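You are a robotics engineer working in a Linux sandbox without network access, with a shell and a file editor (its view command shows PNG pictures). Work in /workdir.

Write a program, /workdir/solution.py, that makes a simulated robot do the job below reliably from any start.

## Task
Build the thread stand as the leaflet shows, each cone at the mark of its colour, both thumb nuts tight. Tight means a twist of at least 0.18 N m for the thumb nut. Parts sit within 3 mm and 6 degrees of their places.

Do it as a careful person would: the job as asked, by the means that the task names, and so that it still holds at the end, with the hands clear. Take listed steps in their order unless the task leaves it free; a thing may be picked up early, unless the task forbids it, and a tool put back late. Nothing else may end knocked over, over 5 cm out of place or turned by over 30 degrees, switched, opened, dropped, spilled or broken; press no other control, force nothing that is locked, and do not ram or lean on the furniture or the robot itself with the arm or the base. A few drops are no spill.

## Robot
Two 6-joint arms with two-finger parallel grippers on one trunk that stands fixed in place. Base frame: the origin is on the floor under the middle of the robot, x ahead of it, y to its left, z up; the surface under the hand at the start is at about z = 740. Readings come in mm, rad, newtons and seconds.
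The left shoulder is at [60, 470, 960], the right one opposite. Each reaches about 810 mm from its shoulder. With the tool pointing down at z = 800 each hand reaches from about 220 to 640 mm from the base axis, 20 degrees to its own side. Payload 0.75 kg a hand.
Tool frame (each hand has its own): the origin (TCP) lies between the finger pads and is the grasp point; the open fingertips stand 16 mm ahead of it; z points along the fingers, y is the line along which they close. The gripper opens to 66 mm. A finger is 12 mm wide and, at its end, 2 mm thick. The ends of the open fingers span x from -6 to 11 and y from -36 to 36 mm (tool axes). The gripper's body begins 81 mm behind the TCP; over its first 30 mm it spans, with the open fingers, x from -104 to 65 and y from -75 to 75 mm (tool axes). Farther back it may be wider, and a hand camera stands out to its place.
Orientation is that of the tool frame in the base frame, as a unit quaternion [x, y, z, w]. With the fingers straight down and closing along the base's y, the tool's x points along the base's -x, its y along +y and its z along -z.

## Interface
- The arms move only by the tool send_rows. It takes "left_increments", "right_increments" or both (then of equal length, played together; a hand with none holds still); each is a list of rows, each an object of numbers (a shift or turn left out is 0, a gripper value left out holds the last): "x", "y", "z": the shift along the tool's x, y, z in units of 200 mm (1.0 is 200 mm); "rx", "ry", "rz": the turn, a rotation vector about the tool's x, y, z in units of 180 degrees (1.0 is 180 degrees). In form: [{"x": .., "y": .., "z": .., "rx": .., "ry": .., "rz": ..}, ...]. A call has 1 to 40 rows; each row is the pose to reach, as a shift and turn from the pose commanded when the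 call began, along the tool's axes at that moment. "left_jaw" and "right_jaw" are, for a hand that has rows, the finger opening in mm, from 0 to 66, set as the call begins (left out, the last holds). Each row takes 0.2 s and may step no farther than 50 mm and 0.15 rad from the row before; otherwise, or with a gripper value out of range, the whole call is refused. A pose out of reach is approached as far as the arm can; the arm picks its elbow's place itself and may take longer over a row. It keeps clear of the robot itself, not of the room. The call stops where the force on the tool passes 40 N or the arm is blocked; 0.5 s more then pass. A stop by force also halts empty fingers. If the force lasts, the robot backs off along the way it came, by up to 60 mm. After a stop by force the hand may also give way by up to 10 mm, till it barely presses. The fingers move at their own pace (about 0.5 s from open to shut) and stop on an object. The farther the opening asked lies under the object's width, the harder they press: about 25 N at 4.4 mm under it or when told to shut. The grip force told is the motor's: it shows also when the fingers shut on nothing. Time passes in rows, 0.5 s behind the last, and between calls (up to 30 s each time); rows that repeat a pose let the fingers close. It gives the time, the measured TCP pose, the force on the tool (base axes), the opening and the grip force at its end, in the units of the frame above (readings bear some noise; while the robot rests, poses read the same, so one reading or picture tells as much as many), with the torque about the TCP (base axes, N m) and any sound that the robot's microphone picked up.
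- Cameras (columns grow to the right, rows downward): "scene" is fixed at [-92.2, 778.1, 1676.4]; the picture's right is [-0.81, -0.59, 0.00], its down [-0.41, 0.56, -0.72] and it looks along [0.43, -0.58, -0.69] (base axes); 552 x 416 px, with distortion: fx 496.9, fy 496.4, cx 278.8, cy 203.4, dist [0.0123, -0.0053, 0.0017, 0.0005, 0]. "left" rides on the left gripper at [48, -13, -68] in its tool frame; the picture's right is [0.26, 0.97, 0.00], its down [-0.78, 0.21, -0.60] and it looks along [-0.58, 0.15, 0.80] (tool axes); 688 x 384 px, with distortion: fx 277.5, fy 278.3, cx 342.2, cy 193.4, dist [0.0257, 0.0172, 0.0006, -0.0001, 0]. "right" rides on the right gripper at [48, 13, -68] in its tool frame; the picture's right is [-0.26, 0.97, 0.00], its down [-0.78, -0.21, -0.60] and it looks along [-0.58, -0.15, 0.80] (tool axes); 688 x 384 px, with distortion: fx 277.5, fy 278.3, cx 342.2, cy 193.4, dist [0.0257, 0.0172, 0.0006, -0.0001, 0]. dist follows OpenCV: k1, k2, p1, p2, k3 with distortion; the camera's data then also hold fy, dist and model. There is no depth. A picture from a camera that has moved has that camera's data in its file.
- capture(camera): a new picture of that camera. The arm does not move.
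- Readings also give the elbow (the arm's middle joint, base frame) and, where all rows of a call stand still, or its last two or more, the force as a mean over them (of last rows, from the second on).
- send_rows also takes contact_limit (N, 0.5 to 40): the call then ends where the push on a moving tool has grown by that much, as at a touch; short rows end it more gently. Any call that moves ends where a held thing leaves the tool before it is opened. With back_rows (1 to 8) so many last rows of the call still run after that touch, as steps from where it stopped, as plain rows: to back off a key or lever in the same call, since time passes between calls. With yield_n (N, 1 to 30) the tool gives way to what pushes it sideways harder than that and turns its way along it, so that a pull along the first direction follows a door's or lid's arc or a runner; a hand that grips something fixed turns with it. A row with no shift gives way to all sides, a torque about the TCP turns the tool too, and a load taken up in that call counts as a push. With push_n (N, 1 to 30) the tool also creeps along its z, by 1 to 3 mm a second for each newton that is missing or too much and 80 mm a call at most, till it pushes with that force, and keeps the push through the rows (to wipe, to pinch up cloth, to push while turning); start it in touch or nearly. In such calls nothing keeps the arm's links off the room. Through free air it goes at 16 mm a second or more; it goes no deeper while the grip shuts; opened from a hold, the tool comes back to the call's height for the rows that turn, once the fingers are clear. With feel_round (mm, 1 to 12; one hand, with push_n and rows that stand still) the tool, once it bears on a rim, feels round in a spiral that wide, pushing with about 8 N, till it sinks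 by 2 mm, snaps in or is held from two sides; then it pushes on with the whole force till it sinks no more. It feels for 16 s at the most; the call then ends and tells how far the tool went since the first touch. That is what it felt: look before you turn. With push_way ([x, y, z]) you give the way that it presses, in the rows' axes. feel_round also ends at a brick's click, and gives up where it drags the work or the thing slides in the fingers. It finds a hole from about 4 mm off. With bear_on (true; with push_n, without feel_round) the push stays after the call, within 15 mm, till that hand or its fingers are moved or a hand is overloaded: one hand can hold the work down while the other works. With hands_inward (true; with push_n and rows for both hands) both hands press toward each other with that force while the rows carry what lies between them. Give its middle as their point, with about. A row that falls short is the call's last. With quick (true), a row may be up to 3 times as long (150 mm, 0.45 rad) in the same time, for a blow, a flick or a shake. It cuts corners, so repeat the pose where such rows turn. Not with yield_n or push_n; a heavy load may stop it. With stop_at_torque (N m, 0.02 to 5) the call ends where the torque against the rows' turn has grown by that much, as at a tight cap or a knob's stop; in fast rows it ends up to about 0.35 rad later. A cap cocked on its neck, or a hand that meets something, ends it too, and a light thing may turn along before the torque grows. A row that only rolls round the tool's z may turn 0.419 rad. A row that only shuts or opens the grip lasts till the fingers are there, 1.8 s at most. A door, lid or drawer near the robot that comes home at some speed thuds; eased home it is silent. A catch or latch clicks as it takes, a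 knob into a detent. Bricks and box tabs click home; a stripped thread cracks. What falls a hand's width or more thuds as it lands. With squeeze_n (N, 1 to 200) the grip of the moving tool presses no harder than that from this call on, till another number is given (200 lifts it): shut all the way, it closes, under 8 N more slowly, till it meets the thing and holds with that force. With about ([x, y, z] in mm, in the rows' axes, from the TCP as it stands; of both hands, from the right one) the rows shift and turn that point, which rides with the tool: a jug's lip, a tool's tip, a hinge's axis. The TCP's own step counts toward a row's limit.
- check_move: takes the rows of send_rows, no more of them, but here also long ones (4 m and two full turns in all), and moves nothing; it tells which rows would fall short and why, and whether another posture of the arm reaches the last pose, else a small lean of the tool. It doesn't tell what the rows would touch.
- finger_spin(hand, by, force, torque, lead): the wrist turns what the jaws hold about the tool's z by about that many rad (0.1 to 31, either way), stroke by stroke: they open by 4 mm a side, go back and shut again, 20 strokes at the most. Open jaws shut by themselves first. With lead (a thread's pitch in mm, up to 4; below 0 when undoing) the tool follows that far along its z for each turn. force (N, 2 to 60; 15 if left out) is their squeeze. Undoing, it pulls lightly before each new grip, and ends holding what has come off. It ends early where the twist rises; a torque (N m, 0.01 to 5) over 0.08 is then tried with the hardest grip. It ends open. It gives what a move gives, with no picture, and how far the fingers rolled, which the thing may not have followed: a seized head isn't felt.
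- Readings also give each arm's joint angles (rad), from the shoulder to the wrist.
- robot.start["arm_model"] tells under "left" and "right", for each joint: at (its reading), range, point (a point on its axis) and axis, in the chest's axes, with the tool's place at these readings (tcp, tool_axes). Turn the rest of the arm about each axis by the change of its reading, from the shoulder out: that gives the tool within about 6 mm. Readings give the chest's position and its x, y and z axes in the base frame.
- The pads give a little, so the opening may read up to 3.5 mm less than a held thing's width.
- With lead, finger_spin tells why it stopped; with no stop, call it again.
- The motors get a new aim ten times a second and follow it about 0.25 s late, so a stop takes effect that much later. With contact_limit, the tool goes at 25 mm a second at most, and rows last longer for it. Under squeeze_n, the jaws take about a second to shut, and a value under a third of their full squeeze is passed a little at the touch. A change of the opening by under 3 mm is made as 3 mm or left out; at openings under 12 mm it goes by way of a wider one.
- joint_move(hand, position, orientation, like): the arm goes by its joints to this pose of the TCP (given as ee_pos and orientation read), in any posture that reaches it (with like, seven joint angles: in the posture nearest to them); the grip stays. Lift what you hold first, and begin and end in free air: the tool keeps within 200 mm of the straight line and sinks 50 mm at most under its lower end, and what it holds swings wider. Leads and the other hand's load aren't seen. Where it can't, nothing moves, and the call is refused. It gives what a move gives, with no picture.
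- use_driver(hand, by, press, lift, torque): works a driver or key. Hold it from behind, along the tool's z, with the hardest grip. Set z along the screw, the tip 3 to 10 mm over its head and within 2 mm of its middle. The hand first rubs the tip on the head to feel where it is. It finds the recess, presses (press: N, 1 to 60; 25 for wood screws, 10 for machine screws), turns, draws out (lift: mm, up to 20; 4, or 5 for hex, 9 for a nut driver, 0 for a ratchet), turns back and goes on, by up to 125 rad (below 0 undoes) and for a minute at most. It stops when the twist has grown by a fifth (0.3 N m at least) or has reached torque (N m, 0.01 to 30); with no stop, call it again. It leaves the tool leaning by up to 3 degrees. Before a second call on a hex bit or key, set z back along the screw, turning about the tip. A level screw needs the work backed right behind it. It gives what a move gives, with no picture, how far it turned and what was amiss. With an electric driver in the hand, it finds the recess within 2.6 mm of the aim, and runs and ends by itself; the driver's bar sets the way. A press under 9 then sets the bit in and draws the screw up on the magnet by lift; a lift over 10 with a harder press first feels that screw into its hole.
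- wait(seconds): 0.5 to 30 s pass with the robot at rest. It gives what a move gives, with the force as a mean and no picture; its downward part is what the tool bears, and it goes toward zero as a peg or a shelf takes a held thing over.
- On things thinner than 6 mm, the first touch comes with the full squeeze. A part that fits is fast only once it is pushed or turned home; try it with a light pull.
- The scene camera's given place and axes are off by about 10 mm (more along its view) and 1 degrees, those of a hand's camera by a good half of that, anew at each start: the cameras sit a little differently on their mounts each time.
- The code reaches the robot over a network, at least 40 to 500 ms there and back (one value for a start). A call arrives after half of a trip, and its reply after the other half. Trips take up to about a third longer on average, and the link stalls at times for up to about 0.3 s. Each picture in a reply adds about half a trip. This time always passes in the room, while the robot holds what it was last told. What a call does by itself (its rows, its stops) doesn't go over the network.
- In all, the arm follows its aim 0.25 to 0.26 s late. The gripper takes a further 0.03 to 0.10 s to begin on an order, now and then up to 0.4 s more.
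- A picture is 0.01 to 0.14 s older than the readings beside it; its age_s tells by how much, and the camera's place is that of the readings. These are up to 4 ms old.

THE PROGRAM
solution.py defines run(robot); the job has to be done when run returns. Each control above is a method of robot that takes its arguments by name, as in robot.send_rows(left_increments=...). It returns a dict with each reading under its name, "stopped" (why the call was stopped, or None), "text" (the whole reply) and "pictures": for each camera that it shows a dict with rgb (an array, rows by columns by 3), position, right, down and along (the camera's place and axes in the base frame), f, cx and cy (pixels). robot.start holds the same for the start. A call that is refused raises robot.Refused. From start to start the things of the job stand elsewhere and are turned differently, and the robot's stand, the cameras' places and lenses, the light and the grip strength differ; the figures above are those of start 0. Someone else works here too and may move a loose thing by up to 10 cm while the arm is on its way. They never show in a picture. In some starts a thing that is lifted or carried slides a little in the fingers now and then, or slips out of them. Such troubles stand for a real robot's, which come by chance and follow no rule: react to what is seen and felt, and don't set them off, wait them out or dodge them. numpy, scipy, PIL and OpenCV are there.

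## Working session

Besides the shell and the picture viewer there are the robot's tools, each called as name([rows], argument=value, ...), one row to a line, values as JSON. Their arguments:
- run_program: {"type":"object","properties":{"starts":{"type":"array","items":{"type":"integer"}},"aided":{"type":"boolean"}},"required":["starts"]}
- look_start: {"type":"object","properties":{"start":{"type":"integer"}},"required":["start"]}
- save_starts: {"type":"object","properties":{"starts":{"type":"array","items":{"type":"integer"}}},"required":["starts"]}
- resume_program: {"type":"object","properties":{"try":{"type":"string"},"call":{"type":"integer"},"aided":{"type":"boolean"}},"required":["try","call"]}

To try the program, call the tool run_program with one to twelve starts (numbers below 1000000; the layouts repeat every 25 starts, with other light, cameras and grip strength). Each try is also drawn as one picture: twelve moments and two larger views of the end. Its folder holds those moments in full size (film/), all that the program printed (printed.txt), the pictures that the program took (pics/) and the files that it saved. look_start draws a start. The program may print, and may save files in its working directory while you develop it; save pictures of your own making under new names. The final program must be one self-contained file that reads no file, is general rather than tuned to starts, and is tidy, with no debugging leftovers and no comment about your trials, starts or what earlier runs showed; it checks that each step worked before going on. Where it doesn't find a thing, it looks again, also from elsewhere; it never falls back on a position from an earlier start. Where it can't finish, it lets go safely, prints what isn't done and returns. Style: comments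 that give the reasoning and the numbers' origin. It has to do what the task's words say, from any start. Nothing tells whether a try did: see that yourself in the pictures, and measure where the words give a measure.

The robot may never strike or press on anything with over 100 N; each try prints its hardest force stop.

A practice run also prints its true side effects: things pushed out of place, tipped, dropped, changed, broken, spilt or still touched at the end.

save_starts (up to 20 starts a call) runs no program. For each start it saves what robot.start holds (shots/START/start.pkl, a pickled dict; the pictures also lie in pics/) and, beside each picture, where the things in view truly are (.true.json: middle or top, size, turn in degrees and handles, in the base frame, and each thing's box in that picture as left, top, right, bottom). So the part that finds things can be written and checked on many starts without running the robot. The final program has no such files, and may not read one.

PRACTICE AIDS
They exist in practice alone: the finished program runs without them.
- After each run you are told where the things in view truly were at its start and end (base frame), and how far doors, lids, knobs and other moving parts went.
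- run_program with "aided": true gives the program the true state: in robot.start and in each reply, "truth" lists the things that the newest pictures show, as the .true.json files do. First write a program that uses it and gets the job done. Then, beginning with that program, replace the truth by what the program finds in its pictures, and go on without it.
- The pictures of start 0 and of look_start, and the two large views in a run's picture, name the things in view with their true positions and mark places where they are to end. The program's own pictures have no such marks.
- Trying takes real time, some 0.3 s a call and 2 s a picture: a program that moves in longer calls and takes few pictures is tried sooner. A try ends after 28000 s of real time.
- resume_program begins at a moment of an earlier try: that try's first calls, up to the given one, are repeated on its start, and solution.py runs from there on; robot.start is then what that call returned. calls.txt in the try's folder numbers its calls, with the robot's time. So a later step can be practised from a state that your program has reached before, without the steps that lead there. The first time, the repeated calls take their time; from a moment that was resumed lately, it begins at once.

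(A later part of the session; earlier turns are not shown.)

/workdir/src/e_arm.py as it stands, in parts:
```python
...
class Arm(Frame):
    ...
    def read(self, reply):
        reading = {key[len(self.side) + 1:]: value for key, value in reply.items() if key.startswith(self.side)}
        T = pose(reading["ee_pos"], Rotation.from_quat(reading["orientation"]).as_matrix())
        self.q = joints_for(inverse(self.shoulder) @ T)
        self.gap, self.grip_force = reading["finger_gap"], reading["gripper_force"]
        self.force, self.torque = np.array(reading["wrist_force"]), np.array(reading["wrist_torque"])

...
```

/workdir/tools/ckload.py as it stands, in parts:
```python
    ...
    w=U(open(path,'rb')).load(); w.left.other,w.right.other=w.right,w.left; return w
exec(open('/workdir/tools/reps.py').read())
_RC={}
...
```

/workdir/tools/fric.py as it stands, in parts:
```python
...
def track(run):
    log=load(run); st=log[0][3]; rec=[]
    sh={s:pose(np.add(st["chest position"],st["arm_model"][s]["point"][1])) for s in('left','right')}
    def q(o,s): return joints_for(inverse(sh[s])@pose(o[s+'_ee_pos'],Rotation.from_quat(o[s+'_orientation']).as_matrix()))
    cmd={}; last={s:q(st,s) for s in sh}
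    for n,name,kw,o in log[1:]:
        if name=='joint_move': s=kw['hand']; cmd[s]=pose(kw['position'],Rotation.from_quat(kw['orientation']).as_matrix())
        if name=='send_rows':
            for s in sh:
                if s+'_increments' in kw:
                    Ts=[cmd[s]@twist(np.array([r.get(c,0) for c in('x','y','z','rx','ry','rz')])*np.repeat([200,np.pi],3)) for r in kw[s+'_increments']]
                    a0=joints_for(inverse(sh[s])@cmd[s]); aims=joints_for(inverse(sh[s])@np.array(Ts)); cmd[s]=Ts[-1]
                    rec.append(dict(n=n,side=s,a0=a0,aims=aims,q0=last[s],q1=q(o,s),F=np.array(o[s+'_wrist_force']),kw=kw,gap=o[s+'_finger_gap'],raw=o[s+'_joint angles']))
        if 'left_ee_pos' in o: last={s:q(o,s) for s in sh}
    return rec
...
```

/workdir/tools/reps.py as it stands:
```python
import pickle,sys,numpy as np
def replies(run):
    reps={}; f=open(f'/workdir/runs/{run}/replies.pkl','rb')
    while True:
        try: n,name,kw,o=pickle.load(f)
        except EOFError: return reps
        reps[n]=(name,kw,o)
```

run_program(starts=[3,4,10,13,16,14,15,17,18,19,26,27], aided=true)

```text
start 3: the program ran to its end; ended at 1551 s after 911 calls; force stops 0; side effects: none; picture: runs/022_start3/film.png
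truly, at the start (base frame, mm): thread stand foot middle [426.0, 158.0, 797.0], turned -91.0 degrees; square post middle [549.0, 356.0, 866.0], turned -86.0 degrees; square post middle [609.0, 360.0, 866.0], turned -86.0 degrees; cone dish middle [319.0, -122.0, 750.0], turned -2.0 degrees; cone holder middle [555.0, 284.0, 757.0], turned -61.0 degrees; binding thread cone middle [616.0, 466.0, 824.0], turned -58.0 degrees; cone dish middle [485.0, -137.0, 750.0], turned -88.0 degrees; cone holder middle [562.0, 200.0, 757.0], turned -84.0 degrees; binding thread cone middle [290.0, 504.0, 824.0], turned 36.0 degrees; cone dish middle [647.0, -124.0, 750.0], turned -90.0 degrees; cone holder middle [571.0, 141.0, 757.0], turned 91.0 degrees; binding thread cone middle [477.0, 460.0, 824.0], turned -1.0 degrees; thread guide bar middle [302.0, 191.0, 758.0], turned -95.0 degrees; thumb nut middle [565.0, 48.0, 749.0], turned 66.0 degrees; thumb nut middle [560.0, -40.0, 749.0], turned 76.0 degrees; chain divider middle [370.0, -290.0, 755.0], turned -85.0 degrees
truly, at the end (base frame, mm): thread stand foot middle [426.0, 158.0, 797.0], turned -91.0 degrees; square post middle [422.0, -28.0, 874.0], turned 176.0 degrees; square post middle [430.0, 345.0, 874.0], turned -94.0 degrees; binding thread cone middle [429.0, 269.0, 843.0], turned -46.0 degrees; cone dish middle [426.0, 158.0, 766.0], turned -45.0 degrees; binding thread cone middle [427.0, 158.0, 843.0], turned -11.0 degrees; cone dish middle [424.0, 48.0, 766.0], turned -62.0 degrees; binding thread cone middle [425.0, 48.0, 843.0], turned -47.0 degrees; thread guide bar middle [426.0, 158.0, 975.0], turned -91.0 degrees; thumb nut middle [430.0, 345.0, 988.0], turned 69.0 degrees; thumb nut middle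 [422.0, -28.0, 988.0], turned 38.0 degrees; chain divider middle [370.0, -290.0, 755.0], turned -85.0 degrees; knurled nut middle [320.0, 665.0, 750.0], turned -90.0 degrees; chain divider middle [430.0, -290.0, 755.0], turned -88.0 degrees; toothed pulley middle [320.0, 745.0, 750.0], turned -90.0 degrees; scrap tray middle [445.0, 603.0, 755.0], turned -90.0 degrees
The thread stand is built and both thumb nuts are tight.
calls 911 sim 1551 real 3730 cpu 194

start 4: the program ran to its end; ended at 2444 s after 1104 calls; force stops 0; side effects: none; picture: runs/022_start4/film.png
truly, at the start (base frame, mm): thread stand foot middle [426.0, 68.0, 797.0], turned -91.0 degrees; square post middle [527.0, 237.0, 866.0], turned -92.0 degrees; square post middle [587.0, 236.0, 866.0], turned -92.0 degrees; cone dish middle [325.0, -241.0, 750.0], turned 1.0 degrees; cone holder middle [555.0, 329.0, 757.0], turned 66.0 degrees; binding thread cone middle [665.0, 356.0, 824.0], turned 129.0 degrees; cone dish middle [478.0, -241.0, 750.0], turned 135.0 degrees; cone holder middle [555.0, 93.0, 757.0], turned -48.0 degrees; binding thread cone middle [296.0, 429.0, 824.0], turned 46.0 degrees; cone dish middle [651.0, -236.0, 750.0], turned 10.0 degrees; cone holder middle [590.0, -6.0, 757.0], turned -89.0 degrees; binding thread cone middle [429.0, 370.0, 824.0], turned 6.0 degrees; thread guide bar middle [294.0, 48.0, 758.0], turned -91.0 degrees; thumb nut middle [529.0, -71.0, 749.0], turned 161.0 degrees; thumb nut middle [578.0, -122.0, 749.0], turned 9.0 degrees; toothed pulley middle [320.0, 645.0, 750.0], turned -90.0 degrees
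truly, at the end (base frame, mm): thread stand foot middle [426.0, 68.0, 797.0], turned -91.0 degrees; square post middle [422.0, -119.0, 874.0], turned 176.0 degrees; square post middle [430.0, 255.0, 874.0], turned -94.0 degrees; cone dish middle [426.0, 68.0, 766.0], turned 150.0 degrees; binding thread cone middle [429.0, 178.0, 843.0], turned 154.0 degrees; cone dish middle [424.0, -42.0, 766.0], turned -16.0 degrees; binding thread cone middle [426.0, 68.0, 843.0], turned 20.0 degrees; cone dish middle [428.0, 178.0, 766.0], turned 175.0 degrees; binding thread cone middle [423.0, -42.0, 843.0], turned -55.0 degrees; thread guide bar middle [426.0, 67.0, 975.0], turned -91.0 degrees; thumb nut middle [430.0, 255.0, 988.0], turned 148.0 degrees; thumb nut middle [422.0, -119.0, 988.0], turned -151.0 degrees; chain divider middle [370.0, -390.0, 755.0], turned -85.0 degrees; knurled nut middle [320.0, 565.0, 750.0], turned -90.0 degrees; toothed pulley middle [320.0, 645.0, 750.0], turned -90.0 degrees; chain divider middle [430.0, -390.0, 755.0], turned -88.0 degrees
Setback: the thumb nut cannot be set down as it is held
Setback: the thumb nut cannot be set down as it is held
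Setback: the thumb nut cannot be set down as it is held
Setback: the thumb nut cannot be set down as it is held
The thread stand is built and both thumb nuts are tight.
calls 1104 sim 2443 real 4860 cpu 441

start 10: the program ran to its end; ended at 2028 s after 964 calls; force stops 0; side effects: none; picture: runs/022_start10/film.png
truly, at the start (base frame, mm): thread stand foot middle [436.0, 61.0, 797.0], turned -92.0 degrees; square post middle [541.0, 213.0, 866.0], turned -104.0 degrees; square post middle [600.0, 198.0, 866.0], turned -104.0 degrees; cone dish middle [313.0, -229.0, 750.0], turned 84.0 degrees; cone holder middle [557.0, 136.0, 757.0], turned -11.0 degrees; binding thread cone middle [629.0, 337.0, 824.0], turned 16.0 degrees; cone dish middle [471.0, -222.0, 750.0], turned -91.0 degrees; cone holder middle [607.0, 77.0, 757.0], turned 154.0 degrees; binding thread cone middle [335.0, 358.0, 824.0], turned -40.0 degrees; cone dish middle [691.0, -251.0, 750.0], turned -174.0 degrees; cone holder middle [540.0, 42.0, 757.0], turned -103.0 degrees; binding thread cone middle [493.0, 368.0, 824.0], turned 9.0 degrees; thread guide bar middle [304.0, 57.0, 758.0], turned -86.0 degrees; thumb nut middle [537.0, -21.0, 749.0], turned -61.0 degrees; thumb nut middle [554.0, -84.0, 749.0], turned -52.0 degrees; bar rest middle [304.0, 57.0, 747.0], turned -86.0 degrees
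truly, at the end (base frame, mm): thread stand foot middle [436.0, 61.0, 797.0], turned -92.0 degrees; square post middle [430.0, -126.0, 874.0], turned -4.0 degrees; square post middle [442.0, 248.0, 874.0], turned -95.0 degrees; cone dish middle [439.0, 171.0, 766.0], turned 152.0 degrees; binding thread cone middle [441.0, 171.0, 843.0], turned 44.0 degrees; cone dish middle [432.0, -49.0, 766.0], turned 157.0 degrees; binding thread cone middle [436.0, 61.0, 843.0], turned -57.0 degrees; cone dish middle [436.0, 61.0, 766.0], turned -131.0 degrees; binding thread cone middle [433.0, -50.0, 843.0], turned -74.0 degrees; thread guide bar middle [436.0, 60.0, 975.0], turned -92.0 degrees; thumb nut middle [442.0, 248.0, 988.0], turned -122.0 degrees; thumb nut middle [430.0, -126.0, 988.0], turned 27.0 degrees; chain divider middle [370.0, -390.0, 755.0], turned -85.0 degrees; chain divider middle [430.0, -390.0, 755.0], turned -88.0 degrees; scrap tray middle [445.0, 503.0, 755.0], turned -90.0 degrees; chain divider middle [490.0, -390.0, 755.0], turned -98.0 degrees
Setback: the dish has been moved
Setback: the left arm cannot go straight to [ 423. -134.  957.]
Setback: the post cannot be set down as it is held
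The thread stand is built and both thumb nuts are tight.
calls 964 sim 2028 real 4317 cpu 298

start 13: the program ran to its end; ended at 2366 s after 1181 calls; force stops 0; side effects: none; picture: runs/022_start13/film.png
truly, at the start (base frame, mm): thread stand foot middle [444.0, 164.0, 797.0], turned -88.0 degrees; square post middle [547.0, 319.0, 866.0], turned -85.0 degrees; square post middle [607.0, 325.0, 866.0], turned -85.0 degrees; cone dish middle [302.0, -165.0, 750.0], turned 138.0 degrees; cone holder middle [712.0, 416.0, 757.0], turned -119.0 degrees; binding thread cone middle [593.0, 448.0, 824.0], turned -116.0 degrees; cone dish middle [457.0, -135.0, 750.0], turned -89.0 degrees; cone holder middle [560.0, 171.0, 757.0], turned -94.0 degrees; binding thread cone middle [288.0, 505.0, 824.0], turned -135.0 degrees; cone dish middle [669.0, -133.0, 750.0], turned 2.0 degrees; cone holder middle [546.0, 250.0, 757.0], turned 137.0 degrees; binding thread cone middle [459.0, 449.0, 824.0], turned 10.0 degrees; thread guide bar middle [287.0, 174.0, 758.0], turned -89.0 degrees; thumb nut middle [576.0, -8.0, 749.0], turned 176.0 degrees; thumb nut middle [569.0, -80.0, 749.0], turned -142.0 degrees; toothed pulley middle [320.0, 745.0, 750.0], turned -90.0 degrees
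truly, at the end (base frame, mm): thread stand foot middle [444.0, 164.0, 797.0], turned -88.0 degrees; square post middle [451.0, -23.0, 875.0], turned 180.0 degrees; square post middle [436.0, 351.0, 875.0], turned -90.0 degrees; cone dish middle [444.0, 163.0, 766.0], turned 50.0 degrees; binding thread cone middle [440.0, 275.0, 843.0], turned -85.0 degrees; cone dish middle [439.0, 274.0, 766.0], turned 78.0 degrees; binding thread cone middle [445.0, 164.0, 843.0], turned -178.0 degrees; cone dish middle [447.0, 54.0, 766.0], turned 19.0 degrees; binding thread cone middle [448.0, 55.0, 843.0], turned -26.0 degrees; thread guide bar middle [444.0, 164.0, 975.0], turned -88.0 degrees; thumb nut middle [451.0, -23.0, 988.0], turned 143.0 degrees; thumb nut middle [436.0, 351.0, 988.0], turned -44.0 degrees; chain divider middle [370.0, -290.0, 755.0], turned -85.0 degrees; knurled nut middle [320.0, 665.0, 750.0], turned -90.0 degrees; chain divider middle [430.0, -290.0, 755.0], turned -88.0 degrees; toothed pulley middle [320.0, 745.0, 750.0], turned -90.0 degrees
Setback: the holder is not found
Setback: the holder is not found
Setback: the holder is not found
The thread stand is built and both thumb nuts are tight.
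calls 1181 sim 2366 real 5211 cpu 532

start 16: the program ran to its end; ended at 1527 s after 879 calls; force stops 0; side effects: none; picture: runs/022_start16/film.png
truly, at the start (base frame, mm): thread stand foot middle [429.0, 82.0, 797.0], turned -90.0 degrees; square post middle [539.0, 212.0, 866.0], turned -73.0 degrees; square post middle [596.0, 229.0, 866.0], turned -73.0 degrees; cone dish middle [331.0, -237.0, 750.0], turned -100.0 degrees; cone holder middle [714.0, 331.0, 757.0], turned -45.0 degrees; binding thread cone middle [583.0, 378.0, 824.0], turned -88.0 degrees; cone dish middle [475.0, -219.0, 750.0], turned -97.0 degrees; cone holder middle [594.0, 61.0, 757.0], turned 175.0 degrees; binding thread cone middle [302.0, 413.0, 824.0], turned -90.0 degrees; cone dish middle [722.0, -255.0, 750.0], turned -10.0 degrees; cone holder middle [593.0, -262.0, 757.0], turned 115.0 degrees; binding thread cone middle [460.0, 358.0, 824.0], turned 10.0 degrees; thread guide bar middle [307.0, 70.0, 758.0], turned -96.0 degrees; thumb nut middle [596.0, -9.0, 749.0], turned 56.0 degrees; thumb nut middle [585.0, -122.0, 749.0], turned -11.0 degrees; toothed pulley middle [320.0, 645.0, 750.0], turned -90.0 degrees
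truly, at the end (base frame, mm): thread stand foot middle [429.0, 82.0, 797.0], turned -90.0 degrees; square post middle [427.0, -105.0, 875.0], turned 177.0 degrees; square post middle [430.0, 269.0, 874.0], turned -93.0 degrees; cone dish middle [429.0, 192.0, 766.0], turned -10.0 degrees; binding thread cone middle [430.0, 193.0, 843.0], turned -57.0 degrees; cone dish middle [427.0, -28.0, 766.0], turned 58.0 degrees; binding thread cone middle [429.0, 82.0, 843.0], turned -116.0 degrees; cone dish middle [429.0, 82.0, 766.0], turned 5.0 degrees; binding thread cone middle [428.0, -30.0, 843.0], turned -36.0 degrees; thread guide bar middle [429.0, 83.0, 975.0], turned -90.0 degrees; thumb nut middle [427.0, -105.0, 988.0], turned 0.0 degrees; thumb nut middle [430.0, 269.0, 988.0], turned 112.0 degrees; chain divider middle [370.0, -390.0, 755.0], turned -85.0 degrees; knurled nut middle [320.0, 565.0, 750.0], turned -90.0 degrees; toothed pulley middle [320.0, 645.0, 750.0], turned -90.0 degrees; chain divider middle [430.0, -390.0, 755.0], turned -88.0 degrees
The thread stand is built and both thumb nuts are tight.
calls 879 sim 1527 real 3514 cpu 202

start 14: the program ran to its end; ended at 1945 s after 953 calls; force stops 0; side effects: none; picture: runs/022_start14/film.png
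truly, at the start (base frame, mm): thread stand foot middle [436.0, 68.0, 797.0], turned -86.0 degrees; square post middle [550.0, 253.0, 866.0], turned -90.0 degrees; square post middle [610.0, 253.0, 866.0], turned -90.0 degrees; cone dish middle [329.0, -227.0, 750.0], turned -92.0 degrees; cone holder middle [549.0, 200.0, 757.0], turned -92.0 degrees; binding thread cone middle [593.0, 360.0, 824.0], turned -74.0 degrees; cone dish middle [478.0, -243.0, 750.0], turned -89.0 degrees; cone holder middle [562.0, 133.0, 757.0], turned 167.0 degrees; binding thread cone middle [286.0, 447.0, 824.0], turned 141.0 degrees; cone dish middle [626.0, -240.0, 750.0], turned -100.0 degrees; cone holder middle [548.0, -2.0, 757.0], turned 74.0 degrees; binding thread cone middle [429.0, 354.0, 824.0], turned 15.0 degrees; thread guide bar middle [300.0, 91.0, 758.0], turned -87.0 degrees; thumb nut middle [568.0, -59.0, 749.0], turned -53.0 degrees; thumb nut middle [588.0, -140.0, 749.0], turned -75.0 degrees; bar rest middle [300.0, 91.0, 747.0], turned -87.0 degrees
truly, at the end (base frame, mm): thread stand foot middle [436.0, 68.0, 797.0], turned -86.0 degrees; square post middle [448.0, -118.0, 874.0], turned -89.0 degrees; square post middle [423.0, 255.0, 874.0], turned -89.0 degrees; cone dish middle [428.0, 178.0, 766.0], turned -119.0 degrees; binding thread cone middle [430.0, 179.0, 843.0], turned -41.0 degrees; cone dish middle [442.0, -41.0, 766.0], turned 170.0 degrees; binding thread cone middle [437.0, 68.0, 843.0], turned 100.0 degrees; cone dish middle [436.0, 69.0, 766.0], turned -96.0 degrees; binding thread cone middle [442.0, -43.0, 843.0], turned 4.0 degrees; thread guide bar middle [436.0, 68.0, 975.0], turned -86.0 degrees; thumb nut middle [448.0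, -118.0, 988.0], turned -106.0 degrees; thumb nut middle [423.0, 255.0, 988.0], turned -114.0 degrees; chain divider middle [370.0, -390.0, 755.0], turned -85.0 degrees; knurled nut middle [320.0, 565.0, 750.0], turned -90.0 degrees; chain divider middle [430.0, -390.0, 755.0], turned -88.0 degrees; chain divider middle [490.0, -390.0, 755.0], turned -98.0 degrees
Setback: the dish does not go on
The thread stand is built and both thumb nuts are tight.
calls 953 sim 1945 real 4237 cpu 210

start 15: the program ran to its end; ended at 1399 s after 547 calls; force stops 0; side effects: creel cone2 is still touched; picture: runs/022_start15/film.png
truly, at the start (base frame, mm): thread stand foot middle [400.0, 168.0, 797.0], turned -90.0 degrees; square post middle [500.0, 353.0, 866.0], turned -90.0 degrees; square post middle [560.0, 353.0, 866.0], turned -90.0 degrees; cone dish middle [293.0, -136.0, 750.0], turned -95.0 degrees; cone holder middle [527.0, 246.0, 757.0], turned -130.0 degrees; binding thread cone middle [585.0, 461.0, 824.0], turned 121.0 degrees; cone dish middle [424.0, -125.0, 750.0], turned -93.0 degrees; cone holder middle [515.0, 160.0, 757.0], turned -174.0 degrees; binding thread cone middle [285.0, 458.0, 824.0], turned -40.0 degrees; cone dish middle [580.0, -148.0, 750.0], turned -59.0 degrees; cone holder middle [545.0, 105.0, 757.0], turned -99.0 degrees; binding thread cone middle [409.0, 456.0, 824.0], turned 5.0 degrees; thread guide bar middle [297.0, 156.0, 758.0], turned -92.0 degrees; thumb nut middle [517.0, 40.0, 749.0], turned -20.0 degrees; thumb nut middle [514.0, -14.0, 749.0], turned 78.0 degrees; bar rest middle [297.0, 156.0, 747.0], turned -92.0 degrees
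truly, at the end (base frame, mm): thread stand foot middle [400.0, 168.0, 797.0], turned -90.0 degrees; square post middle [400.0, -19.0, 874.0], turned 180.0 degrees; square post middle [400.0, 355.0, 874.0], turned -90.0 degrees; cone dish middle [399.0, 278.0, 766.0], turned 145.0 degrees; cone holder middle [400.0, 278.0, 794.0], turned 23.0 degrees; binding thread cone middle [585.0, 461.0, 824.0], turned 121.0 degrees; cone dish middle [399.0, 168.0, 766.0], turned 117.0 degrees; cone holder middle [400.0, 169.0, 794.0], turned -144.0 degrees; binding thread cone middle [285.0, 458.0, 824.0], turned -40.0 degrees; cone dish middle [399.0, 58.0, 766.0], turned -29.0 degrees; cone holder middle [400.0, 58.0, 794.0], turned -99.0 degrees; binding thread cone middle [141.0, 274.0, 917.0], turned -22.0 degrees; thread guide bar middle [297.0, 156.0, 758.0], turned -92.0 degrees; thumb nut middle [514.0, -14.0, 749.0], turned 78.0 degrees; chain divider middle [320.0, -290.0, 755.0], turned -85.0 degrees; chain divider middle [380.0, -290.0, 755.0], turned -88.0 degrees
Setback: row 1 steps farther than a row can; nothing moved
Setback: the left arm was stopped: stopped in row 10 (left hand): the held thing left the tool; the commanded pose is now the measured one
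Setback: the cone is not found
Setback: the colours of cones and marks are not all seen
Setback: the colours of cones and marks are not all seen
Setback: the colours of cones and marks are not all seen
Setback: the colours of cones and marks are not all seen
Setback: the colours of cones and marks are not all seen
Setback: the colours of cones and marks are not all seen
Setback: the colours of cones and marks are not all seen
Not done: the right cone, the middle cone, the left cone, the guide bar, the left thumb nut, the right thumb nut
calls 546 sim 1399 real 2930 cpu 464

start 17: the program ran to its end; ended at 1353 s after 748 calls; force stops 0; side effects: none; picture: runs/022_start17/film.png
truly, at the start (base frame, mm): thread stand foot middle [430.0, 56.0, 797.0], turned -90.0 degrees; square post middle [547.0, 253.0, 866.0], turned -97.0 degrees; square post middle [606.0, 246.0, 866.0], turned -97.0 degrees; cone dish middle [333.0, -228.0, 750.0], turned -177.0 degrees; cone holder middle [546.0, 116.0, 757.0], turned -100.0 degrees; binding thread cone middle [580.0, 367.0, 824.0], turned -87.0 degrees; cone dish middle [495.0, -235.0, 750.0], turned -85.0 degrees; cone holder middle [707.0, 355.0, 757.0], turned -81.0 degrees; binding thread cone middle [292.0, 416.0, 824.0], turned -66.0 degrees; cone dish middle [645.0, -250.0, 750.0], turned -166.0 degrees; cone holder middle [536.0, 32.0, 757.0], turned -71.0 degrees; binding thread cone middle [448.0, 356.0, 824.0], turned 18.0 degrees; thread guide bar middle [293.0, 127.0, 758.0], turned -91.0 degrees; thumb nut middle [568.0, -44.0, 749.0], turned -85.0 degrees; thumb nut middle [597.0, -97.0, 749.0], turned -55.0 degrees; bar rest middle [293.0, 127.0, 747.0], turned -91.0 degrees
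truly, at the end (base frame, mm): thread stand foot middle [430.0, 56.0, 797.0], turned -90.0 degrees; square post middle [431.0, 244.0, 874.0], turned -90.0 degrees; square post middle [428.0, -131.0, 874.0], turned -93.0 degrees; cone dish middle [430.0, 167.0, 766.0], turned 77.0 degrees; binding thread cone middle [430.0, 167.0, 843.0], turned -87.0 degrees; cone dish middle [428.0, -54.0, 766.0], turned -178.0 degrees; binding thread cone middle [431.0, 55.0, 843.0], turned -97.0 degrees; cone dish middle [429.0, 56.0, 766.0], turned -122.0 degrees; binding thread cone middle [429.0, -53.0, 843.0], turned 3.0 degrees; thread guide bar middle [430.0, 57.0, 975.0], turned -91.0 degrees; thumb nut middle [603.0, 24.0, 749.0], turned -76.0 degrees; thumb nut middle [428.0, -131.0, 988.0], turned -66.0 degrees; chain divider middle [370.0, -390.0, 755.0], turned -85.0 degrees; knurled nut middle [320.0, 565.0, 750.0], turned -90.0 degrees; toothed pulley middle [320.0, 645.0, 750.0], turned -90.0 degrees; chain divider middle [430.0, -390.0, 755.0], turned -88.0 degrees
Setback: the thumb nut has been moved
Setback: no way is found to bring the left thumb nut
Setback: no way is found to bring the left thumb nut
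Setback: no way is found to bring the left thumb nut
Setback: no way is found to bring the left thumb nut
Setback: no way is found to bring the left thumb nut
Setback: no way is found to bring the left thumb nut
Setback: no way is found to bring the left thumb nut
Setback: no way is found to bring the left thumb nut
Setback: no way is found to bring the left thumb nut
Not done: the left thumb nut
calls 748 sim 1353 real 3009 cpu 225

start 18: the program ran to its end; ended at 2072 s after 1015 calls; force stops 0; side effects: none; picture: runs/022_start18/film.png
truly, at the start (base frame, mm): thread stand foot middle [429.0, 155.0, 797.0], turned -93.0 degrees; square post middle [534.0, 344.0, 866.0], turned -86.0 degrees; square post middle [593.0, 347.0, 866.0], turned -86.0 degrees; cone dish middle [331.0, -133.0, 750.0], turned -97.0 degrees; cone holder middle [581.0, 218.0, 757.0], turned -109.0 degrees; binding thread cone middle [584.0, 451.0, 824.0], turned -97.0 degrees; cone dish middle [466.0, -136.0, 750.0], turned -85.0 degrees; cone holder middle [684.0, 398.0, 757.0], turned -42.0 degrees; binding thread cone middle [335.0, 458.0, 824.0], turned -40.0 degrees; cone dish middle [649.0, -158.0, 750.0], turned 100.0 degrees; cone holder middle [588.0, 129.0, 757.0], turned -82.0 degrees; binding thread cone middle [460.0, 435.0, 824.0], turned 3.0 degrees; thread guide bar middle [309.0, 171.0, 758.0], turned -94.0 degrees; thumb nut middle [577.0, 65.0, 749.0], turned -19.0 degrees; thumb nut middle [593.0, -23.0, 749.0], turned -48.0 degrees; bar rest middle [309.0, 171.0, 747.0], turned -94.0 degrees
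truly, at the end (base frame, mm): thread stand foot middle [429.0, 155.0, 797.0], turned -93.0 degrees; square post middle [420.0, -32.0, 874.0], turned 174.0 degrees; square post middle [437.0, 342.0, 874.0], turned -95.0 degrees; cone dish middle [424.0, 45.0, 766.0], turned -70.0 degrees; binding thread cone middle [436.0, 264.0, 843.0], turned -69.0 degrees; cone dish middle [434.0, 265.0, 766.0], turned -163.0 degrees; binding thread cone middle [429.0, 154.0, 843.0], turned -88.0 degrees; cone dish middle [428.0, 156.0, 766.0], turned 148.0 degrees; binding thread cone middle [424.0, 43.0, 843.0], turned -44.0 degrees; thread guide bar middle [429.0, 155.0, 975.0], turned -93.0 degrees; thumb nut middle [437.0, 342.0, 988.0], turned -38.0 degrees; thumb nut middle [420.0, -32.0, 988.0], turned -79.0 degrees; chain divider middle [370.0, -290.0, 755.0], turned -85.0 degrees; chain divider middle [430.0, -290.0, 755.0], turned -88.0 degrees; scrap tray middle [445.0, 603.0, 755.0], turned -90.0 degrees; chain divider middle [490.0, -290.0, 755.0], turned -98.0 degrees
Setback: the dish has been moved
The thread stand is built and both thumb nuts are tight.
calls 1015 sim 2071 real 4431 cpu 272

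start 19: the program ran to its end; ended at 1516 s after 896 calls; force stops 0; side effects: none; picture: runs/022_start19/film.png
truly, at the start (base frame, mm): thread stand foot middle [451.0, 63.0, 797.0], turned -91.0 degrees; square post middle [550.0, 253.0, 866.0], turned -90.0 degrees; square post middle [610.0, 253.0, 866.0], turned -90.0 degrees; cone dish middle [309.0, -234.0, 750.0], turned 105.0 degrees; cone holder middle [581.0, 131.0, 757.0], turned -99.0 degrees; binding thread cone middle [700.0, 366.0, 824.0], turned -83.0 degrees; cone dish middle [463.0, -229.0, 750.0], turned -92.0 degrees; cone holder middle [573.0, 58.0, 757.0], turned 163.0 degrees; binding thread cone middle [343.0, 357.0, 824.0], turned -41.0 degrees; cone dish middle [605.0, -241.0, 750.0], turned -93.0 degrees; cone holder middle [561.0, -16.0, 757.0], turned -58.0 degrees; binding thread cone middle [517.0, 349.0, 824.0], turned -99.0 degrees; thread guide bar middle [318.0, 71.0, 758.0], turned -84.0 degrees; thumb nut middle [571.0, -67.0, 749.0], turned 175.0 degrees; thumb nut middle [575.0, -123.0, 749.0], turned -122.0 degrees; bar rest middle [318.0, 71.0, 747.0], turned -84.0 degrees
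truly, at the end (base frame, mm): thread stand foot middle [451.0, 63.0, 797.0], turned -91.0 degrees; square post middle [454.0, 250.0, 874.0], turned -94.0 degrees; square post middle [448.0, -124.0, 874.0], turned -94.0 degrees; cone dish middle [453.0, 174.0, 766.0], turned 59.0 degrees; binding thread cone middle [453.0, 175.0, 843.0], turned -68.0 degrees; cone dish middle [449.0, -47.0, 766.0], turned 117.0 degrees; binding thread cone middle [453.0, 64.0, 843.0], turned -59.0 degrees; cone dish middle [451.0, 63.0, 766.0], turned -34.0 degrees; binding thread cone middle [450.0, -47.0, 843.0], turned -115.0 degrees; thread guide bar middle [452.0, 64.0, 975.0], turned -91.0 degrees; thumb nut middle [448.0, -124.0, 988.0], turned 115.0 degrees; thumb nut middle [454.0, 250.0, 988.0], turned -77.0 degrees; chain divider middle [370.0, -390.0, 755.0], turned -85.0 degrees; knurled nut middle [320.0, 565.0, 750.0], turned -90.0 degrees; toothed pulley middle [320.0, 645.0, 750.0], turned -90.0 degrees; chain divider middle [430.0, -390.0, 755.0], turned -88.0 degrees
The thread stand is built and both thumb nuts are tight.
calls 896 sim 1516 real 3580 cpu 188

start 26: the program ran to its end; ended at 2293 s after 1074 calls; force stops 0; side effects: none; picture: runs/022_start26/film.png
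truly, at the start (base frame, mm): thread stand foot middle [448.0, 104.0, 797.0], turned -91.0 degrees; square post middle [550.0, 303.0, 866.0], turned -90.0 degrees; square post middle [610.0, 303.0, 866.0], turned -90.0 degrees; cone dish middle [312.0, -195.0, 750.0], turned 51.0 degrees; cone holder middle [559.0, 103.0, 757.0], turned -8.0 degrees; binding thread cone middle [604.0, 399.0, 824.0], turned -84.0 degrees; cone dish middle [497.0, -173.0, 750.0], turned -88.0 degrees; cone holder middle [587.0, 180.0, 757.0], turned -175.0 degrees; binding thread cone middle [313.0, 411.0, 824.0], turned 136.0 degrees; cone dish middle [690.0, -244.0, 750.0], turned 95.0 degrees; cone holder middle [610.0, 98.0, 757.0], turned 67.0 degrees; binding thread cone middle [453.0, 406.0, 824.0], turned 3.0 degrees; thread guide bar middle [316.0, 116.0, 758.0], turned -78.0 degrees; thumb nut middle [549.0, -10.0, 749.0], turned -81.0 degrees; thumb nut middle [588.0, -212.0, 749.0], turned 104.0 degrees; toothed pulley middle [320.0, 695.0, 750.0], turned -90.0 degrees
truly, at the end (base frame, mm): thread stand foot middle [448.0, 104.0, 797.0], turned -91.0 degrees; square post middle [450.0, 291.0, 874.0], turned -93.0 degrees; square post middle [446.0, -83.0, 874.0], turned -93.0 degrees; cone dish middle [449.0, 214.0, 766.0], turned 156.0 degrees; binding thread cone middle [451.0, 215.0, 843.0], turned -54.0 degrees; cone dish middle [447.0, 103.0, 766.0], turned 2.0 degrees; binding thread cone middle [448.0, 105.0, 843.0], turned 106.0 degrees; cone dish middle [446.0, -6.0, 766.0], turned 138.0 degrees; binding thread cone middle [446.0, -6.0, 843.0], turned -28.0 degrees; thread guide bar middle [448.0, 105.0, 975.0], turned -90.0 degrees; thumb nut middle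 [446.0, -83.0, 988.0], turned -145.0 degrees; thumb nut middle [450.0, 291.0, 988.0], turned 119.0 degrees; chain divider middle [370.0, -340.0, 755.0], turned -85.0 degrees; knurled nut middle [320.0, 615.0, 750.0], turned -90.0 degrees; chain divider middle [430.0, -340.0, 755.0], turned -88.0 degrees; scrap tray middle [445.0, 553.0, 755.0], turned -90.0 degrees
Setback: the dish cannot be set down as it is held
Setback: the dish cannot be set down as it is held
Setback: the left arm cannot go straight to [442. -91. 959.]
Setback: the post cannot be set down as it is held
Setback: the left arm cannot go straight to [442. -90. 961.]
Setback: the post cannot be set down as it is held
The thread stand is built and both thumb nuts are tight.
calls 1074 sim 2293 real 4729 cpu 281

start 27: the program ran to its end; ended at 1814 s after 953 calls; force stops 0; side effects: none; picture: runs/022_start27/film.png
truly, at the start (base frame, mm): thread stand foot middle [435.0, 118.0, 797.0], turned -88.0 degrees; square post middle [550.0, 303.0, 866.0], turned -90.0 degrees; square post middle [610.0, 303.0, 866.0], turned -90.0 degrees; cone dish middle [299.0, -193.0, 750.0], turned 140.0 degrees; cone holder middle [550.0, 183.0, 757.0], turned 167.0 degrees; binding thread cone middle [654.0, 403.0, 824.0], turned 17.0 degrees; cone dish middle [484.0, -193.0, 750.0], turned 95.0 degrees; cone holder middle [610.0, 148.0, 757.0], turned 177.0 degrees; binding thread cone middle [315.0, 416.0, 824.0], turned 66.0 degrees; cone dish middle [699.0, -200.0, 750.0], turned -127.0 degrees; cone holder middle [538.0, 2.0, 757.0], turned 35.0 degrees; binding thread cone middle [486.0, 418.0, 824.0], turned 17.0 degrees; thread guide bar middle [305.0, 117.0, 758.0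], turned -93.0 degrees; thumb nut middle [569.0, 80.0, 749.0], turned 41.0 degrees; thumb nut middle [562.0, -57.0, 749.0], turned -143.0 degrees; toothed pulley middle [320.0, 695.0, 750.0], turned -90.0 degrees
truly, at the end (base frame, mm): thread stand foot middle [435.0, 118.0, 797.0], turned -88.0 degrees; square post middle [441.0, -69.0, 874.0], turned 179.0 degrees; square post middle [429.0, 304.0, 875.0], turned -91.0 degrees; cone dish middle [434.0, 118.0, 766.0], turned -84.0 degrees; binding thread cone middle [433.0, 227.0, 843.0], turned 34.0 degrees; cone dish middle [432.0, 228.0, 766.0], turned -49.0 degrees; binding thread cone middle [436.0, 117.0, 843.0], turned 38.0 degrees; cone dish middle [439.0, 8.0, 766.0], turned -113.0 degrees; binding thread cone middle [439.0, 6.0, 843.0], turned -28.0 degrees; thread guide bar middle [435.0, 118.0, 975.0], turned -88.0 degrees; thumb nut middle [441.0, -69.0, 988.0], turned 0.0 degrees; thumb nut middle [429.0, 304.0, 988.0], turned -36.0 degrees; chain divider middle [370.0, -340.0, 755.0], turned -85.0 degrees; knurled nut middle [320.0, 615.0, 750.0], turned -90.0 degrees; chain divider middle [430.0, -340.0, 755.0], turned -88.0 degrees; scrap tray middle [445.0, 553.0, 755.0], turned -90.0 degrees
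Setback: the holder has been moved
The thread stand is built and both thumb nuts are tight.
calls 953 sim 1814 real 4041 cpu 215
```

```bash
cd /workdir; cp -r src old/src_022; grep -n -m1 -B14 -A40 'SETBACK row' runs/022_start15/log.txt | cut -c1-230
```

```text
437-      trim asked [  2.8 -17.1 -33.    0.    0.    0. ] got [  22.7    0.5 -106.2   -1.2    4.2    3.9]
438-      trim asked [-21.3  20.    0.    0.   56.2   0. ] got [-23.   57.2  -0.5   1.8  86.1  -3.7]
439-      trim asked [  2.7 -13.5 -32.8   0.    0.    0. ] got [  22.5    2.1 -110.3   -1.     8.9    0.4]
440-      trim asked [-20.9  22.5   0.    0.   51.1   0. ] got [-19.9  62.3  -2.6  -2.5  83.5   4.9]
441-      trim asked [  1.8 -11.8 -34.6   0.    0.    0. ] got [  16.3    8.6 -118.8    1.2    9.4   -2.3]
442-   #369 t684 TAP beside [16.47 -6.74] ended [ 14.32  -2.95 -29.37] F [-2.5  4.6  3.4]
443-  #370 t684 l look cpu 1.6: cone*[69/21][-6.7  5.8  0.1][ 2.7  3.  -0. ]
444-   FAILED [16.47 -6.74  7.5   2.92]
445-   #371 t688 l glide z124.0 miss [ 10.23 -11.71   1.58] rot [ 0.09 -0.77  0.57] F [-1.2  1.5 -1.8] g46.9 lag [   7  176 -276   -2  126  -17] 
446-  #372 t688 l look cpu 1.5: cone*[72/21][ 1.9 -1.6  0.3][-0.3 -0.4  0. ]
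447-   #373 send_rows: None ['left hand out of reach, approached as far as the arm can: row 1 (row 1: the arm is stretched; short by 11.0 mm and 0.035 rad)']
448-   #373 t691 l glide z124.0 miss [ 21.58 -13.45   9.68] rot [-0.09 14.77 -0.68] F [-1.2  2.  -1.4] g46.9 lag [   41   668 -1166   -45   807    46] 
449-   #374 send_rows: None ['left hand out of reach, approached as far as the arm can: row 4 (row 4: joint 5 at its end (1 is at the shoulder); short by 7.0 mm and 0.052 rad)']
450-      trim asked [-16.9   0.    0.    0.   74.8   0. ] got [ -0.8 -30.4 130.8  20.5 406.7  -0.4]
451:#374 t692 SETBACK row 1 steps farther than a row can; nothing moved
452-== checkpoint 374
453-#374 t692 PUT the right cone at [398.  56. 759.]
454-   #375 send_rows: None ['left hand out of reach, approached as far as the arm can: row 1 (row 1: joint 5 at its end (1 is at the shoulder); short by 48.0 mm and 0.052 rad)']
455-  #375 t693 l travel [ 398.   57. 1004.] miss [-15.82  39.27 -13.64] cpu 0.3 dur 1.2
456-  #376 t693 l look cpu 1.6: foot[76/17] cone*[88/21][  6.1 -12.6   1.1][-6.7 -3.4  0.2]
457-   #377 send_rows: None ['left hand out of reach, approached as far as the arm can: row 1 (row 1: joint 5 at its end (1 is at the shoulder); short by 16.0 mm and 0.122 rad)']
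458-   #377 t696 l glide z124.0 miss [-66.74  96.66  26.11] rot [ -2.61  36.13 -16.17] F [-1.5  1.3 -2.7] g46.9 lag [ -24  537 -856  108 1008 -317] 
459-   #378 send_rows: stopped in row 10 (left hand): the held thing left the tool; the commanded pose is now the measured one ['stopped in row 10 (left hand): the held thing left the tool; the commanded pose is now the measured o
460-#378 t699 SETBACK the left arm was stopped: stopped in row 10 (left hand): the held thing left the tool; the commanded pose is now the measured one
461-   LOSE cone
462-   #380 t701 l jaw (66.0,) -> 65.9 f0.0 F [ 3.1 -3.8 -1.3]
463-== checkpoint 380
464-  #380 t701 trace cpu 0.0 hints []
465-  #381 t708 l travel [559. 263. 996.] miss [ 4.22  7.66 10.43] cpu 0.2 dur 6.9
466-  #382 t708 l look cpu 0.3: foot[74/25] leafl[97/7][-3.3  0.2  0. ][0.  0.  0.1]
467-  #382 t708 trace cpu 0.4 hints []
468-  #383 t715 l travel [ 250.  560. 1060.] miss [-0.32 -3.58 -1.09] cpu 0.4 dur 7.6
469-  #383 t715 trace cpu 0.4 hints []
470-  #384 t721 l travel [495. 198. 958.] miss [-3.78 -2.34  6.81] cpu 0.3 dur 5.8
471-  #385 t721 l look cpu 0.1: leafl[91/8][ 0.5 -0.7  0. ][-0. -0.  0.]
472-  #385 t721 trace cpu 0.7 hints []
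473-  #386 t726 l travel [286. 287. 969.] miss [-5.83 -2.9   0.78] cpu 0.1 dur 4.7
474-  #387 t726 l look cpu 0.4: foot[71/38]
475-  #387 t726 trace cpu 1.0 hints []
476-  #388 t732 l travel [596. 417. 969.] miss [-1.63  5.86  7.64] cpu 0.3 dur 6.7
477-  #389 t732 l look cpu 0.3: foot[76/30] leafl[86/9][-0.5  0.8  0. ][-0.   0.  -0.1]
478-  #389 t732 trace cpu 1.3 hints []
479-  #390 t738 l travel [480. 239. 958.] miss [-3.36 -2.6   3.1 ] cpu 0.1 dur 5.1
480-  #391 t738 l look cpu 0.3: foot[82/19]
481-  #391 t738 trace cpu 1.7 hints []
482-  #392 t745 l travel [370. 424. 981.] miss [-1.53  0.84  1.26] cpu 0.2 dur 7.0
483-  #393 t745 l look cpu 0.4: foot[83/44]
484-  #393 t745 trace cpu 1.9 hints []
485-  #394 t752 l travel [378. 286. 964.] miss [-2.69  0.64  3.05] cpu 0.2 dur 7.9
486-  #395 t752 l look cpu 0.4: foot[73/38]
487-  #395 t752 trace cpu 2.0 hints []
488-  #396 t759 l travel [494. 359. 969.] miss [-0.13  2.22  4.  ] cpu 0.1 dur 6.5
489-  #397 t759 l look cpu 0.3: foot[93/15]
490-  #397 t759 trace cpu 1.9 hints []
491-  #398 t765 l travel [602. 195. 989.] miss [-0.67 -0.31  4.72] cpu 0.1 dur 6.2
```

View /workdir/runs/022_start15/film.png

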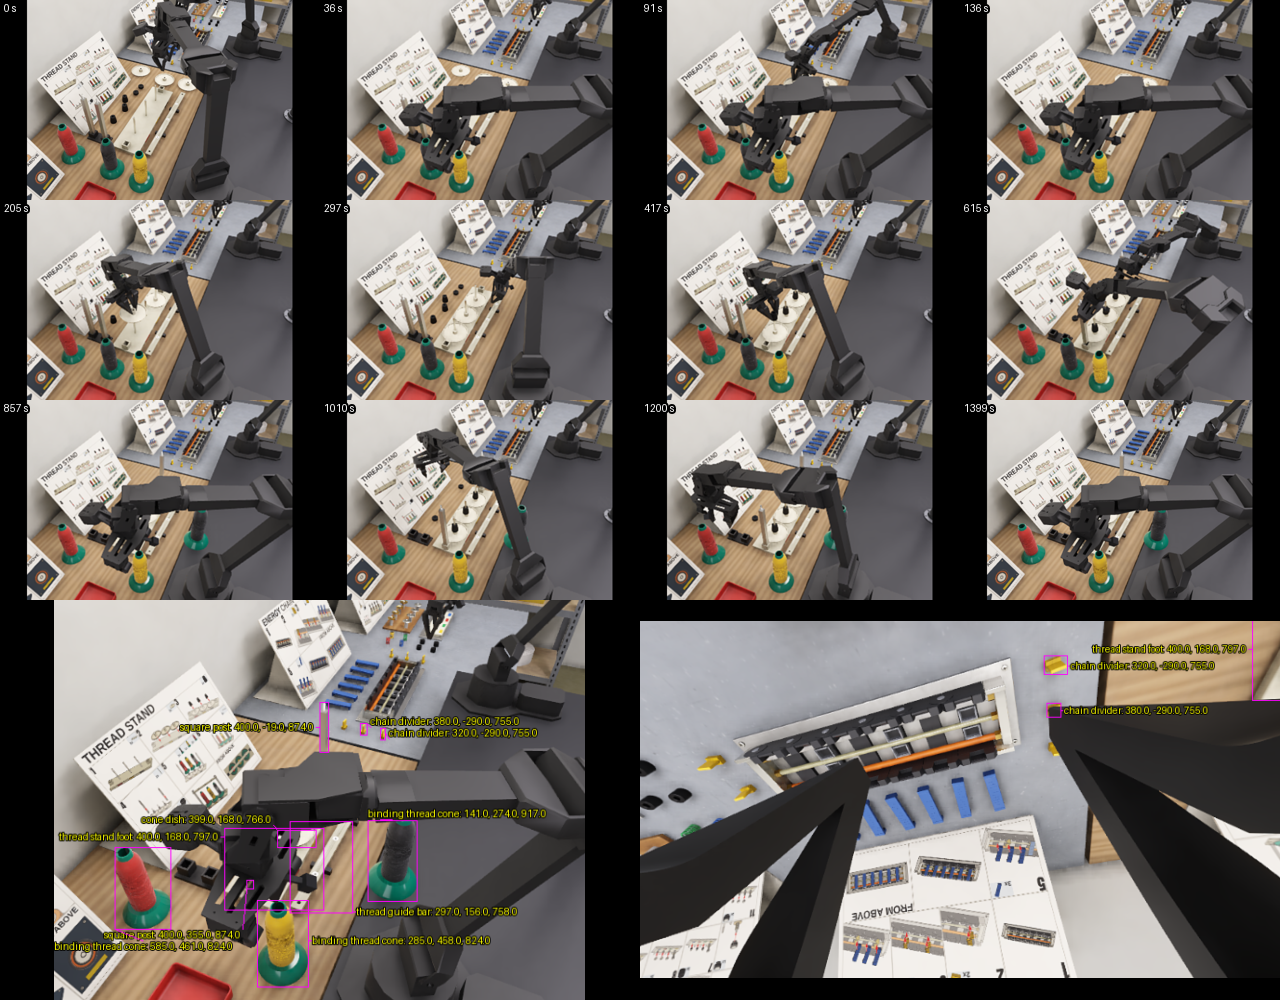

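```bash
cd /workdir; sed -n 412,437p runs/022_start15/log.txt | cut -c1-250; cat > /tmp/x.py <<'E'
exec(open('/workdir/tools/reps.py').read())
r=replies('022_start15')
for n in range(352,372):
    name,kw,o=r[n]
    if name!='capture': print(n,len(kw.get('left_increments',[])),o.get('left_ee_pos'),o.get('left_joint angles'),o['left_wrist_force'])
E
python /tmp/x.py; grep -c "out of reach" runs/022*/log.txt runs/020*/log.txt
```

```text
   COLOURS marks [array([93.55, 32.58, 24.13], dtype=float32), array([108.71,  78.5 ,  12.21], dtype=float32), array([23.6 , 17.79, 14.55], dtype=float32)] cones [array([38.47, 36.25, 38.02], dtype=float32), array([145.68, 113.36,  22.14], dtype=floa
  plan cpu 0.1 cone belief [407. 454. 827.] tilt 0 truth [409.0, 456.0, 824.0] tilt 0 -> the right cone [398.  56. 759.] tilt 0
#343 t641 PICK cone at [407. 454. 740.] by left lean 20 score 10.7
  #344 t647 l travel [ 360.  454. 1006.] miss [  4.16 -11.43  -4.68] cpu 0.4 dur 6.7
  #345 t647 l look cpu 0.2:
  #346 t650 l travel [390. 454. 922.] miss [  1.19 -10.2   -5.61] cpu 0.1 dur 2.6
  #347 t650 l look cpu 0.2: foot[100/5]
   #348 t652 l glide z147.2 miss [ 0.42 -7.12 -4.31] rot [ 0.03  0.56 -2.71] F [0.3 0.3 1.4] g65.9 lag [-47  23 -14  40   1 -97] 
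  #349 t652 l look cpu 0.3: foot[97/5] post [78/9][ 3.8 -0.5  0. ][0.  0.  0.1]
   #350 t653 l glide z134.7 miss [-1.19 -5.07 -4.42] rot [-0.15  0.91 -2.93] F [ 0.9 -0.2  2.3] g65.9 lag [ -48   25  -17   45    8 -101] 
   #351 t655 l glide z130.0 miss [-1.9  -3.31 -3.94] rot [-0.32  0.66 -3.14] F [-0.5  0.2  1.9] g65.9 lag [ -49   23  -14   51    7 -109] 
   #352 t656 l glide z130.0 miss [ 1.8  -1.67 -1.85] rot [-0.44 -0.04 -3.24] F [-0.4 -1.  -1.9] g65.9 lag [ -48   46    4   55    2 -113] 
   #353 t657 l glide z130.0 miss [-0.1  -0.18 -2.75] rot [-0.64  0.32 -3.67] F [ 2.7  0.  -1.4] g65.9 lag [ -47   52  -11   59   -7 -125] 
   #354 t659 l glide z130.0 miss [-0.9  -0.   -2.25] rot [-0.62  0.43 -3.55] F [ 3.2 -0.3 -0.4] g65.9 lag [ -48   54  -11   58   -3 -123] 
   #355 t660 l jaw (0,) -> 46.9 f33.4 F [ 3.7 -0.2 -0.9]
   #356 t662 l glide z25.1 miss [-0.59  0.5  -4.35] rot [-0.17  0.7  -0.51] F [-0.7 -0.3 -4.3] g46.9 lag [-43  55   6  44  -5 -93] 
  #357 t662 l look cpu 0.9: cone*[76/21][-0.5  1.2  0. ][ 0.6 -0.   0. ]
== checkpoint 357
#357 t662 PUT the right cone at [398.  56. 759.]
  #358 t670 l travel [ 399.   56. 1004.] miss [ 10.1  -11.49   1.22] cpu 0.4 dur 7.9
  #359 t670 l look cpu 0.9: cone*[75/22]
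   #360 t673 l glide z124.0 miss [  4.42 -14.36  -6.1 ] rot [ 0.85  0.56 -0.05] F [ 3.5 -4.6 -0.2] g46.9 lag [  3 117 -91   0  36 -23] 
      trim asked [  9.9 -17.5   0.    0.   49.5   0. ] got [27.9 -0.1  3.8 -1.9 75.5  6.7]
      trim asked [-16.8   0.  -32.5   0.    0.    0. ] got [-18.3   0.1 -99.8   1.2  10.2   0.4]
      trim asked [-0.4 38.1  0.   0.  46.4  0. ] got [-1.8 76.3 -1.1 -1.  79.4 -2.1]
      trim asked [  2.8 -17.1 -33.    0.    0.    0. ] got [  22.7    0.5 -106.2   -1.2    4.2    3.9]
352 4 [412.4, 453.2, 869.4] [0.068, 0.009, 0.0, 2.304, -0.079, 0.476, 0.14] [-0.4, -1.0, -1.9]
353 4 [410.5, 454.7, 868.5] [0.066, 0.009, 0.0, 2.306, -0.084, 0.482, 0.15] [2.7, 0.0, -1.4]
354 5 [409.7, 454.9, 869.0] [0.065, 0.005, 0.0, 2.307, -0.08, 0.485, 0.141] [3.2, -0.3, -0.4]
355 2 [409.2, 454.6, 868.9] [0.065, 0.005, 0.0, 2.309, -0.075, 0.483, 0.127] [3.7, -0.2, -0.9]
356 6 [410.2, 455.4, 889.5] [0.063, -0.037, 0.0, 2.269, -0.068, 0.579, 0.127] [-0.7, -0.3, -4.3]
358 30 [410.7, 44.1, 1005.0] [0.901, 0.45, 0.0, 1.157, -0.054, 1.189, 0.11] [-3.4, 3.7, -1.8]
360 7 [407.0, 42.0, 984.7] [0.901, 0.45, 0.0, 1.225, -0.035, 1.117, 0.084] [3.5, -4.6, -0.2]
361 2 [408.9, 63.4, 978.8] [0.873, 0.45, 0.0, 1.232, -0.031, 1.189, 0.077] [4.1, -3.1, -1.1]
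362 3 [413.4, 42.6, 1014.2] [0.892, 0.45, 0.0, 1.131, -0.035, 1.201, 0.079] [-2.3, 1.4, -3.0]
363 3 [404.7, 51.8, 968.3] [0.892, 0.527, 0.0, 1.129, -0.031, 1.281, 0.079] [-3.7, 4.9, -2.6]
364 3 [427.3, 43.7, 1005.0] [0.871, 0.527, 0.0, 1.023, -0.031, 1.285, 0.077] [-2.8, 3.2, -2.2]
365 3 [408.3, 47.4, 969.4] [0.892, 0.585, 0.0, 1.023, -0.031, 1.372, 0.077] [-3.3, 4.7, -2.8]
366 2 [430.0, 40.5, 1005.6] [0.871, 0.586, 0.0, 0.913, -0.031, 1.381, 0.077] [-5.0, 5.5, -3.8]
367 3 [412.1, 44.0, 968.4] [0.892, 0.651, 0.0, 0.908, -0.03, 1.464, 0.075] [-4.0, 5.4, -2.5]
368 2 [431.6, 35.1, 1002.8] [0.874, 0.656, 0.0, 0.794, -0.03, 1.471, 0.075] [-4.8, 5.6, -1.4]
369 7 [434.6, 33.8, 949.1] [0.871, 0.759, 0.0, 0.775, -0.026, 1.48, 0.072] [-2.5, 4.6, 3.4]
371 10 [443.3, 22.6, 987.5] [0.871, 0.937, 0.0, 0.311, -0.026, 1.756, 0.059] [-1.2, 1.5, -1.8]
runs/022_start10/log.txt:0
runs/022_start13/log.txt:0
runs/022_start14/log.txt:0
runs/022_start15/log.txt:5
runs/022_start16/log.txt:0
runs/022_start17/log.txt:0
runs/022_start18/log.txt:0
runs/022_start19/log.txt:0
runs/022_start26/log.txt:0
runs/022_start27/log.txt:0
runs/022_start3/log.txt:0
runs/022_start4/log.txt:0
runs/020_start0/log.txt:0
runs/020_start10/log.txt:0
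runs/020_start11/log.txt:0
runs/020_start12/log.txt:0
runs/020_start13/log.txt:0
runs/020_start16/log.txt:0
runs/020_start3/log.txt:0
runs/020_start4/log.txt:0
runs/020_start5/log.txt:0
runs/020_start7/log.txt:0
runs/020_start8/log.txt:0
runs/020_start9/log.txt:0
```

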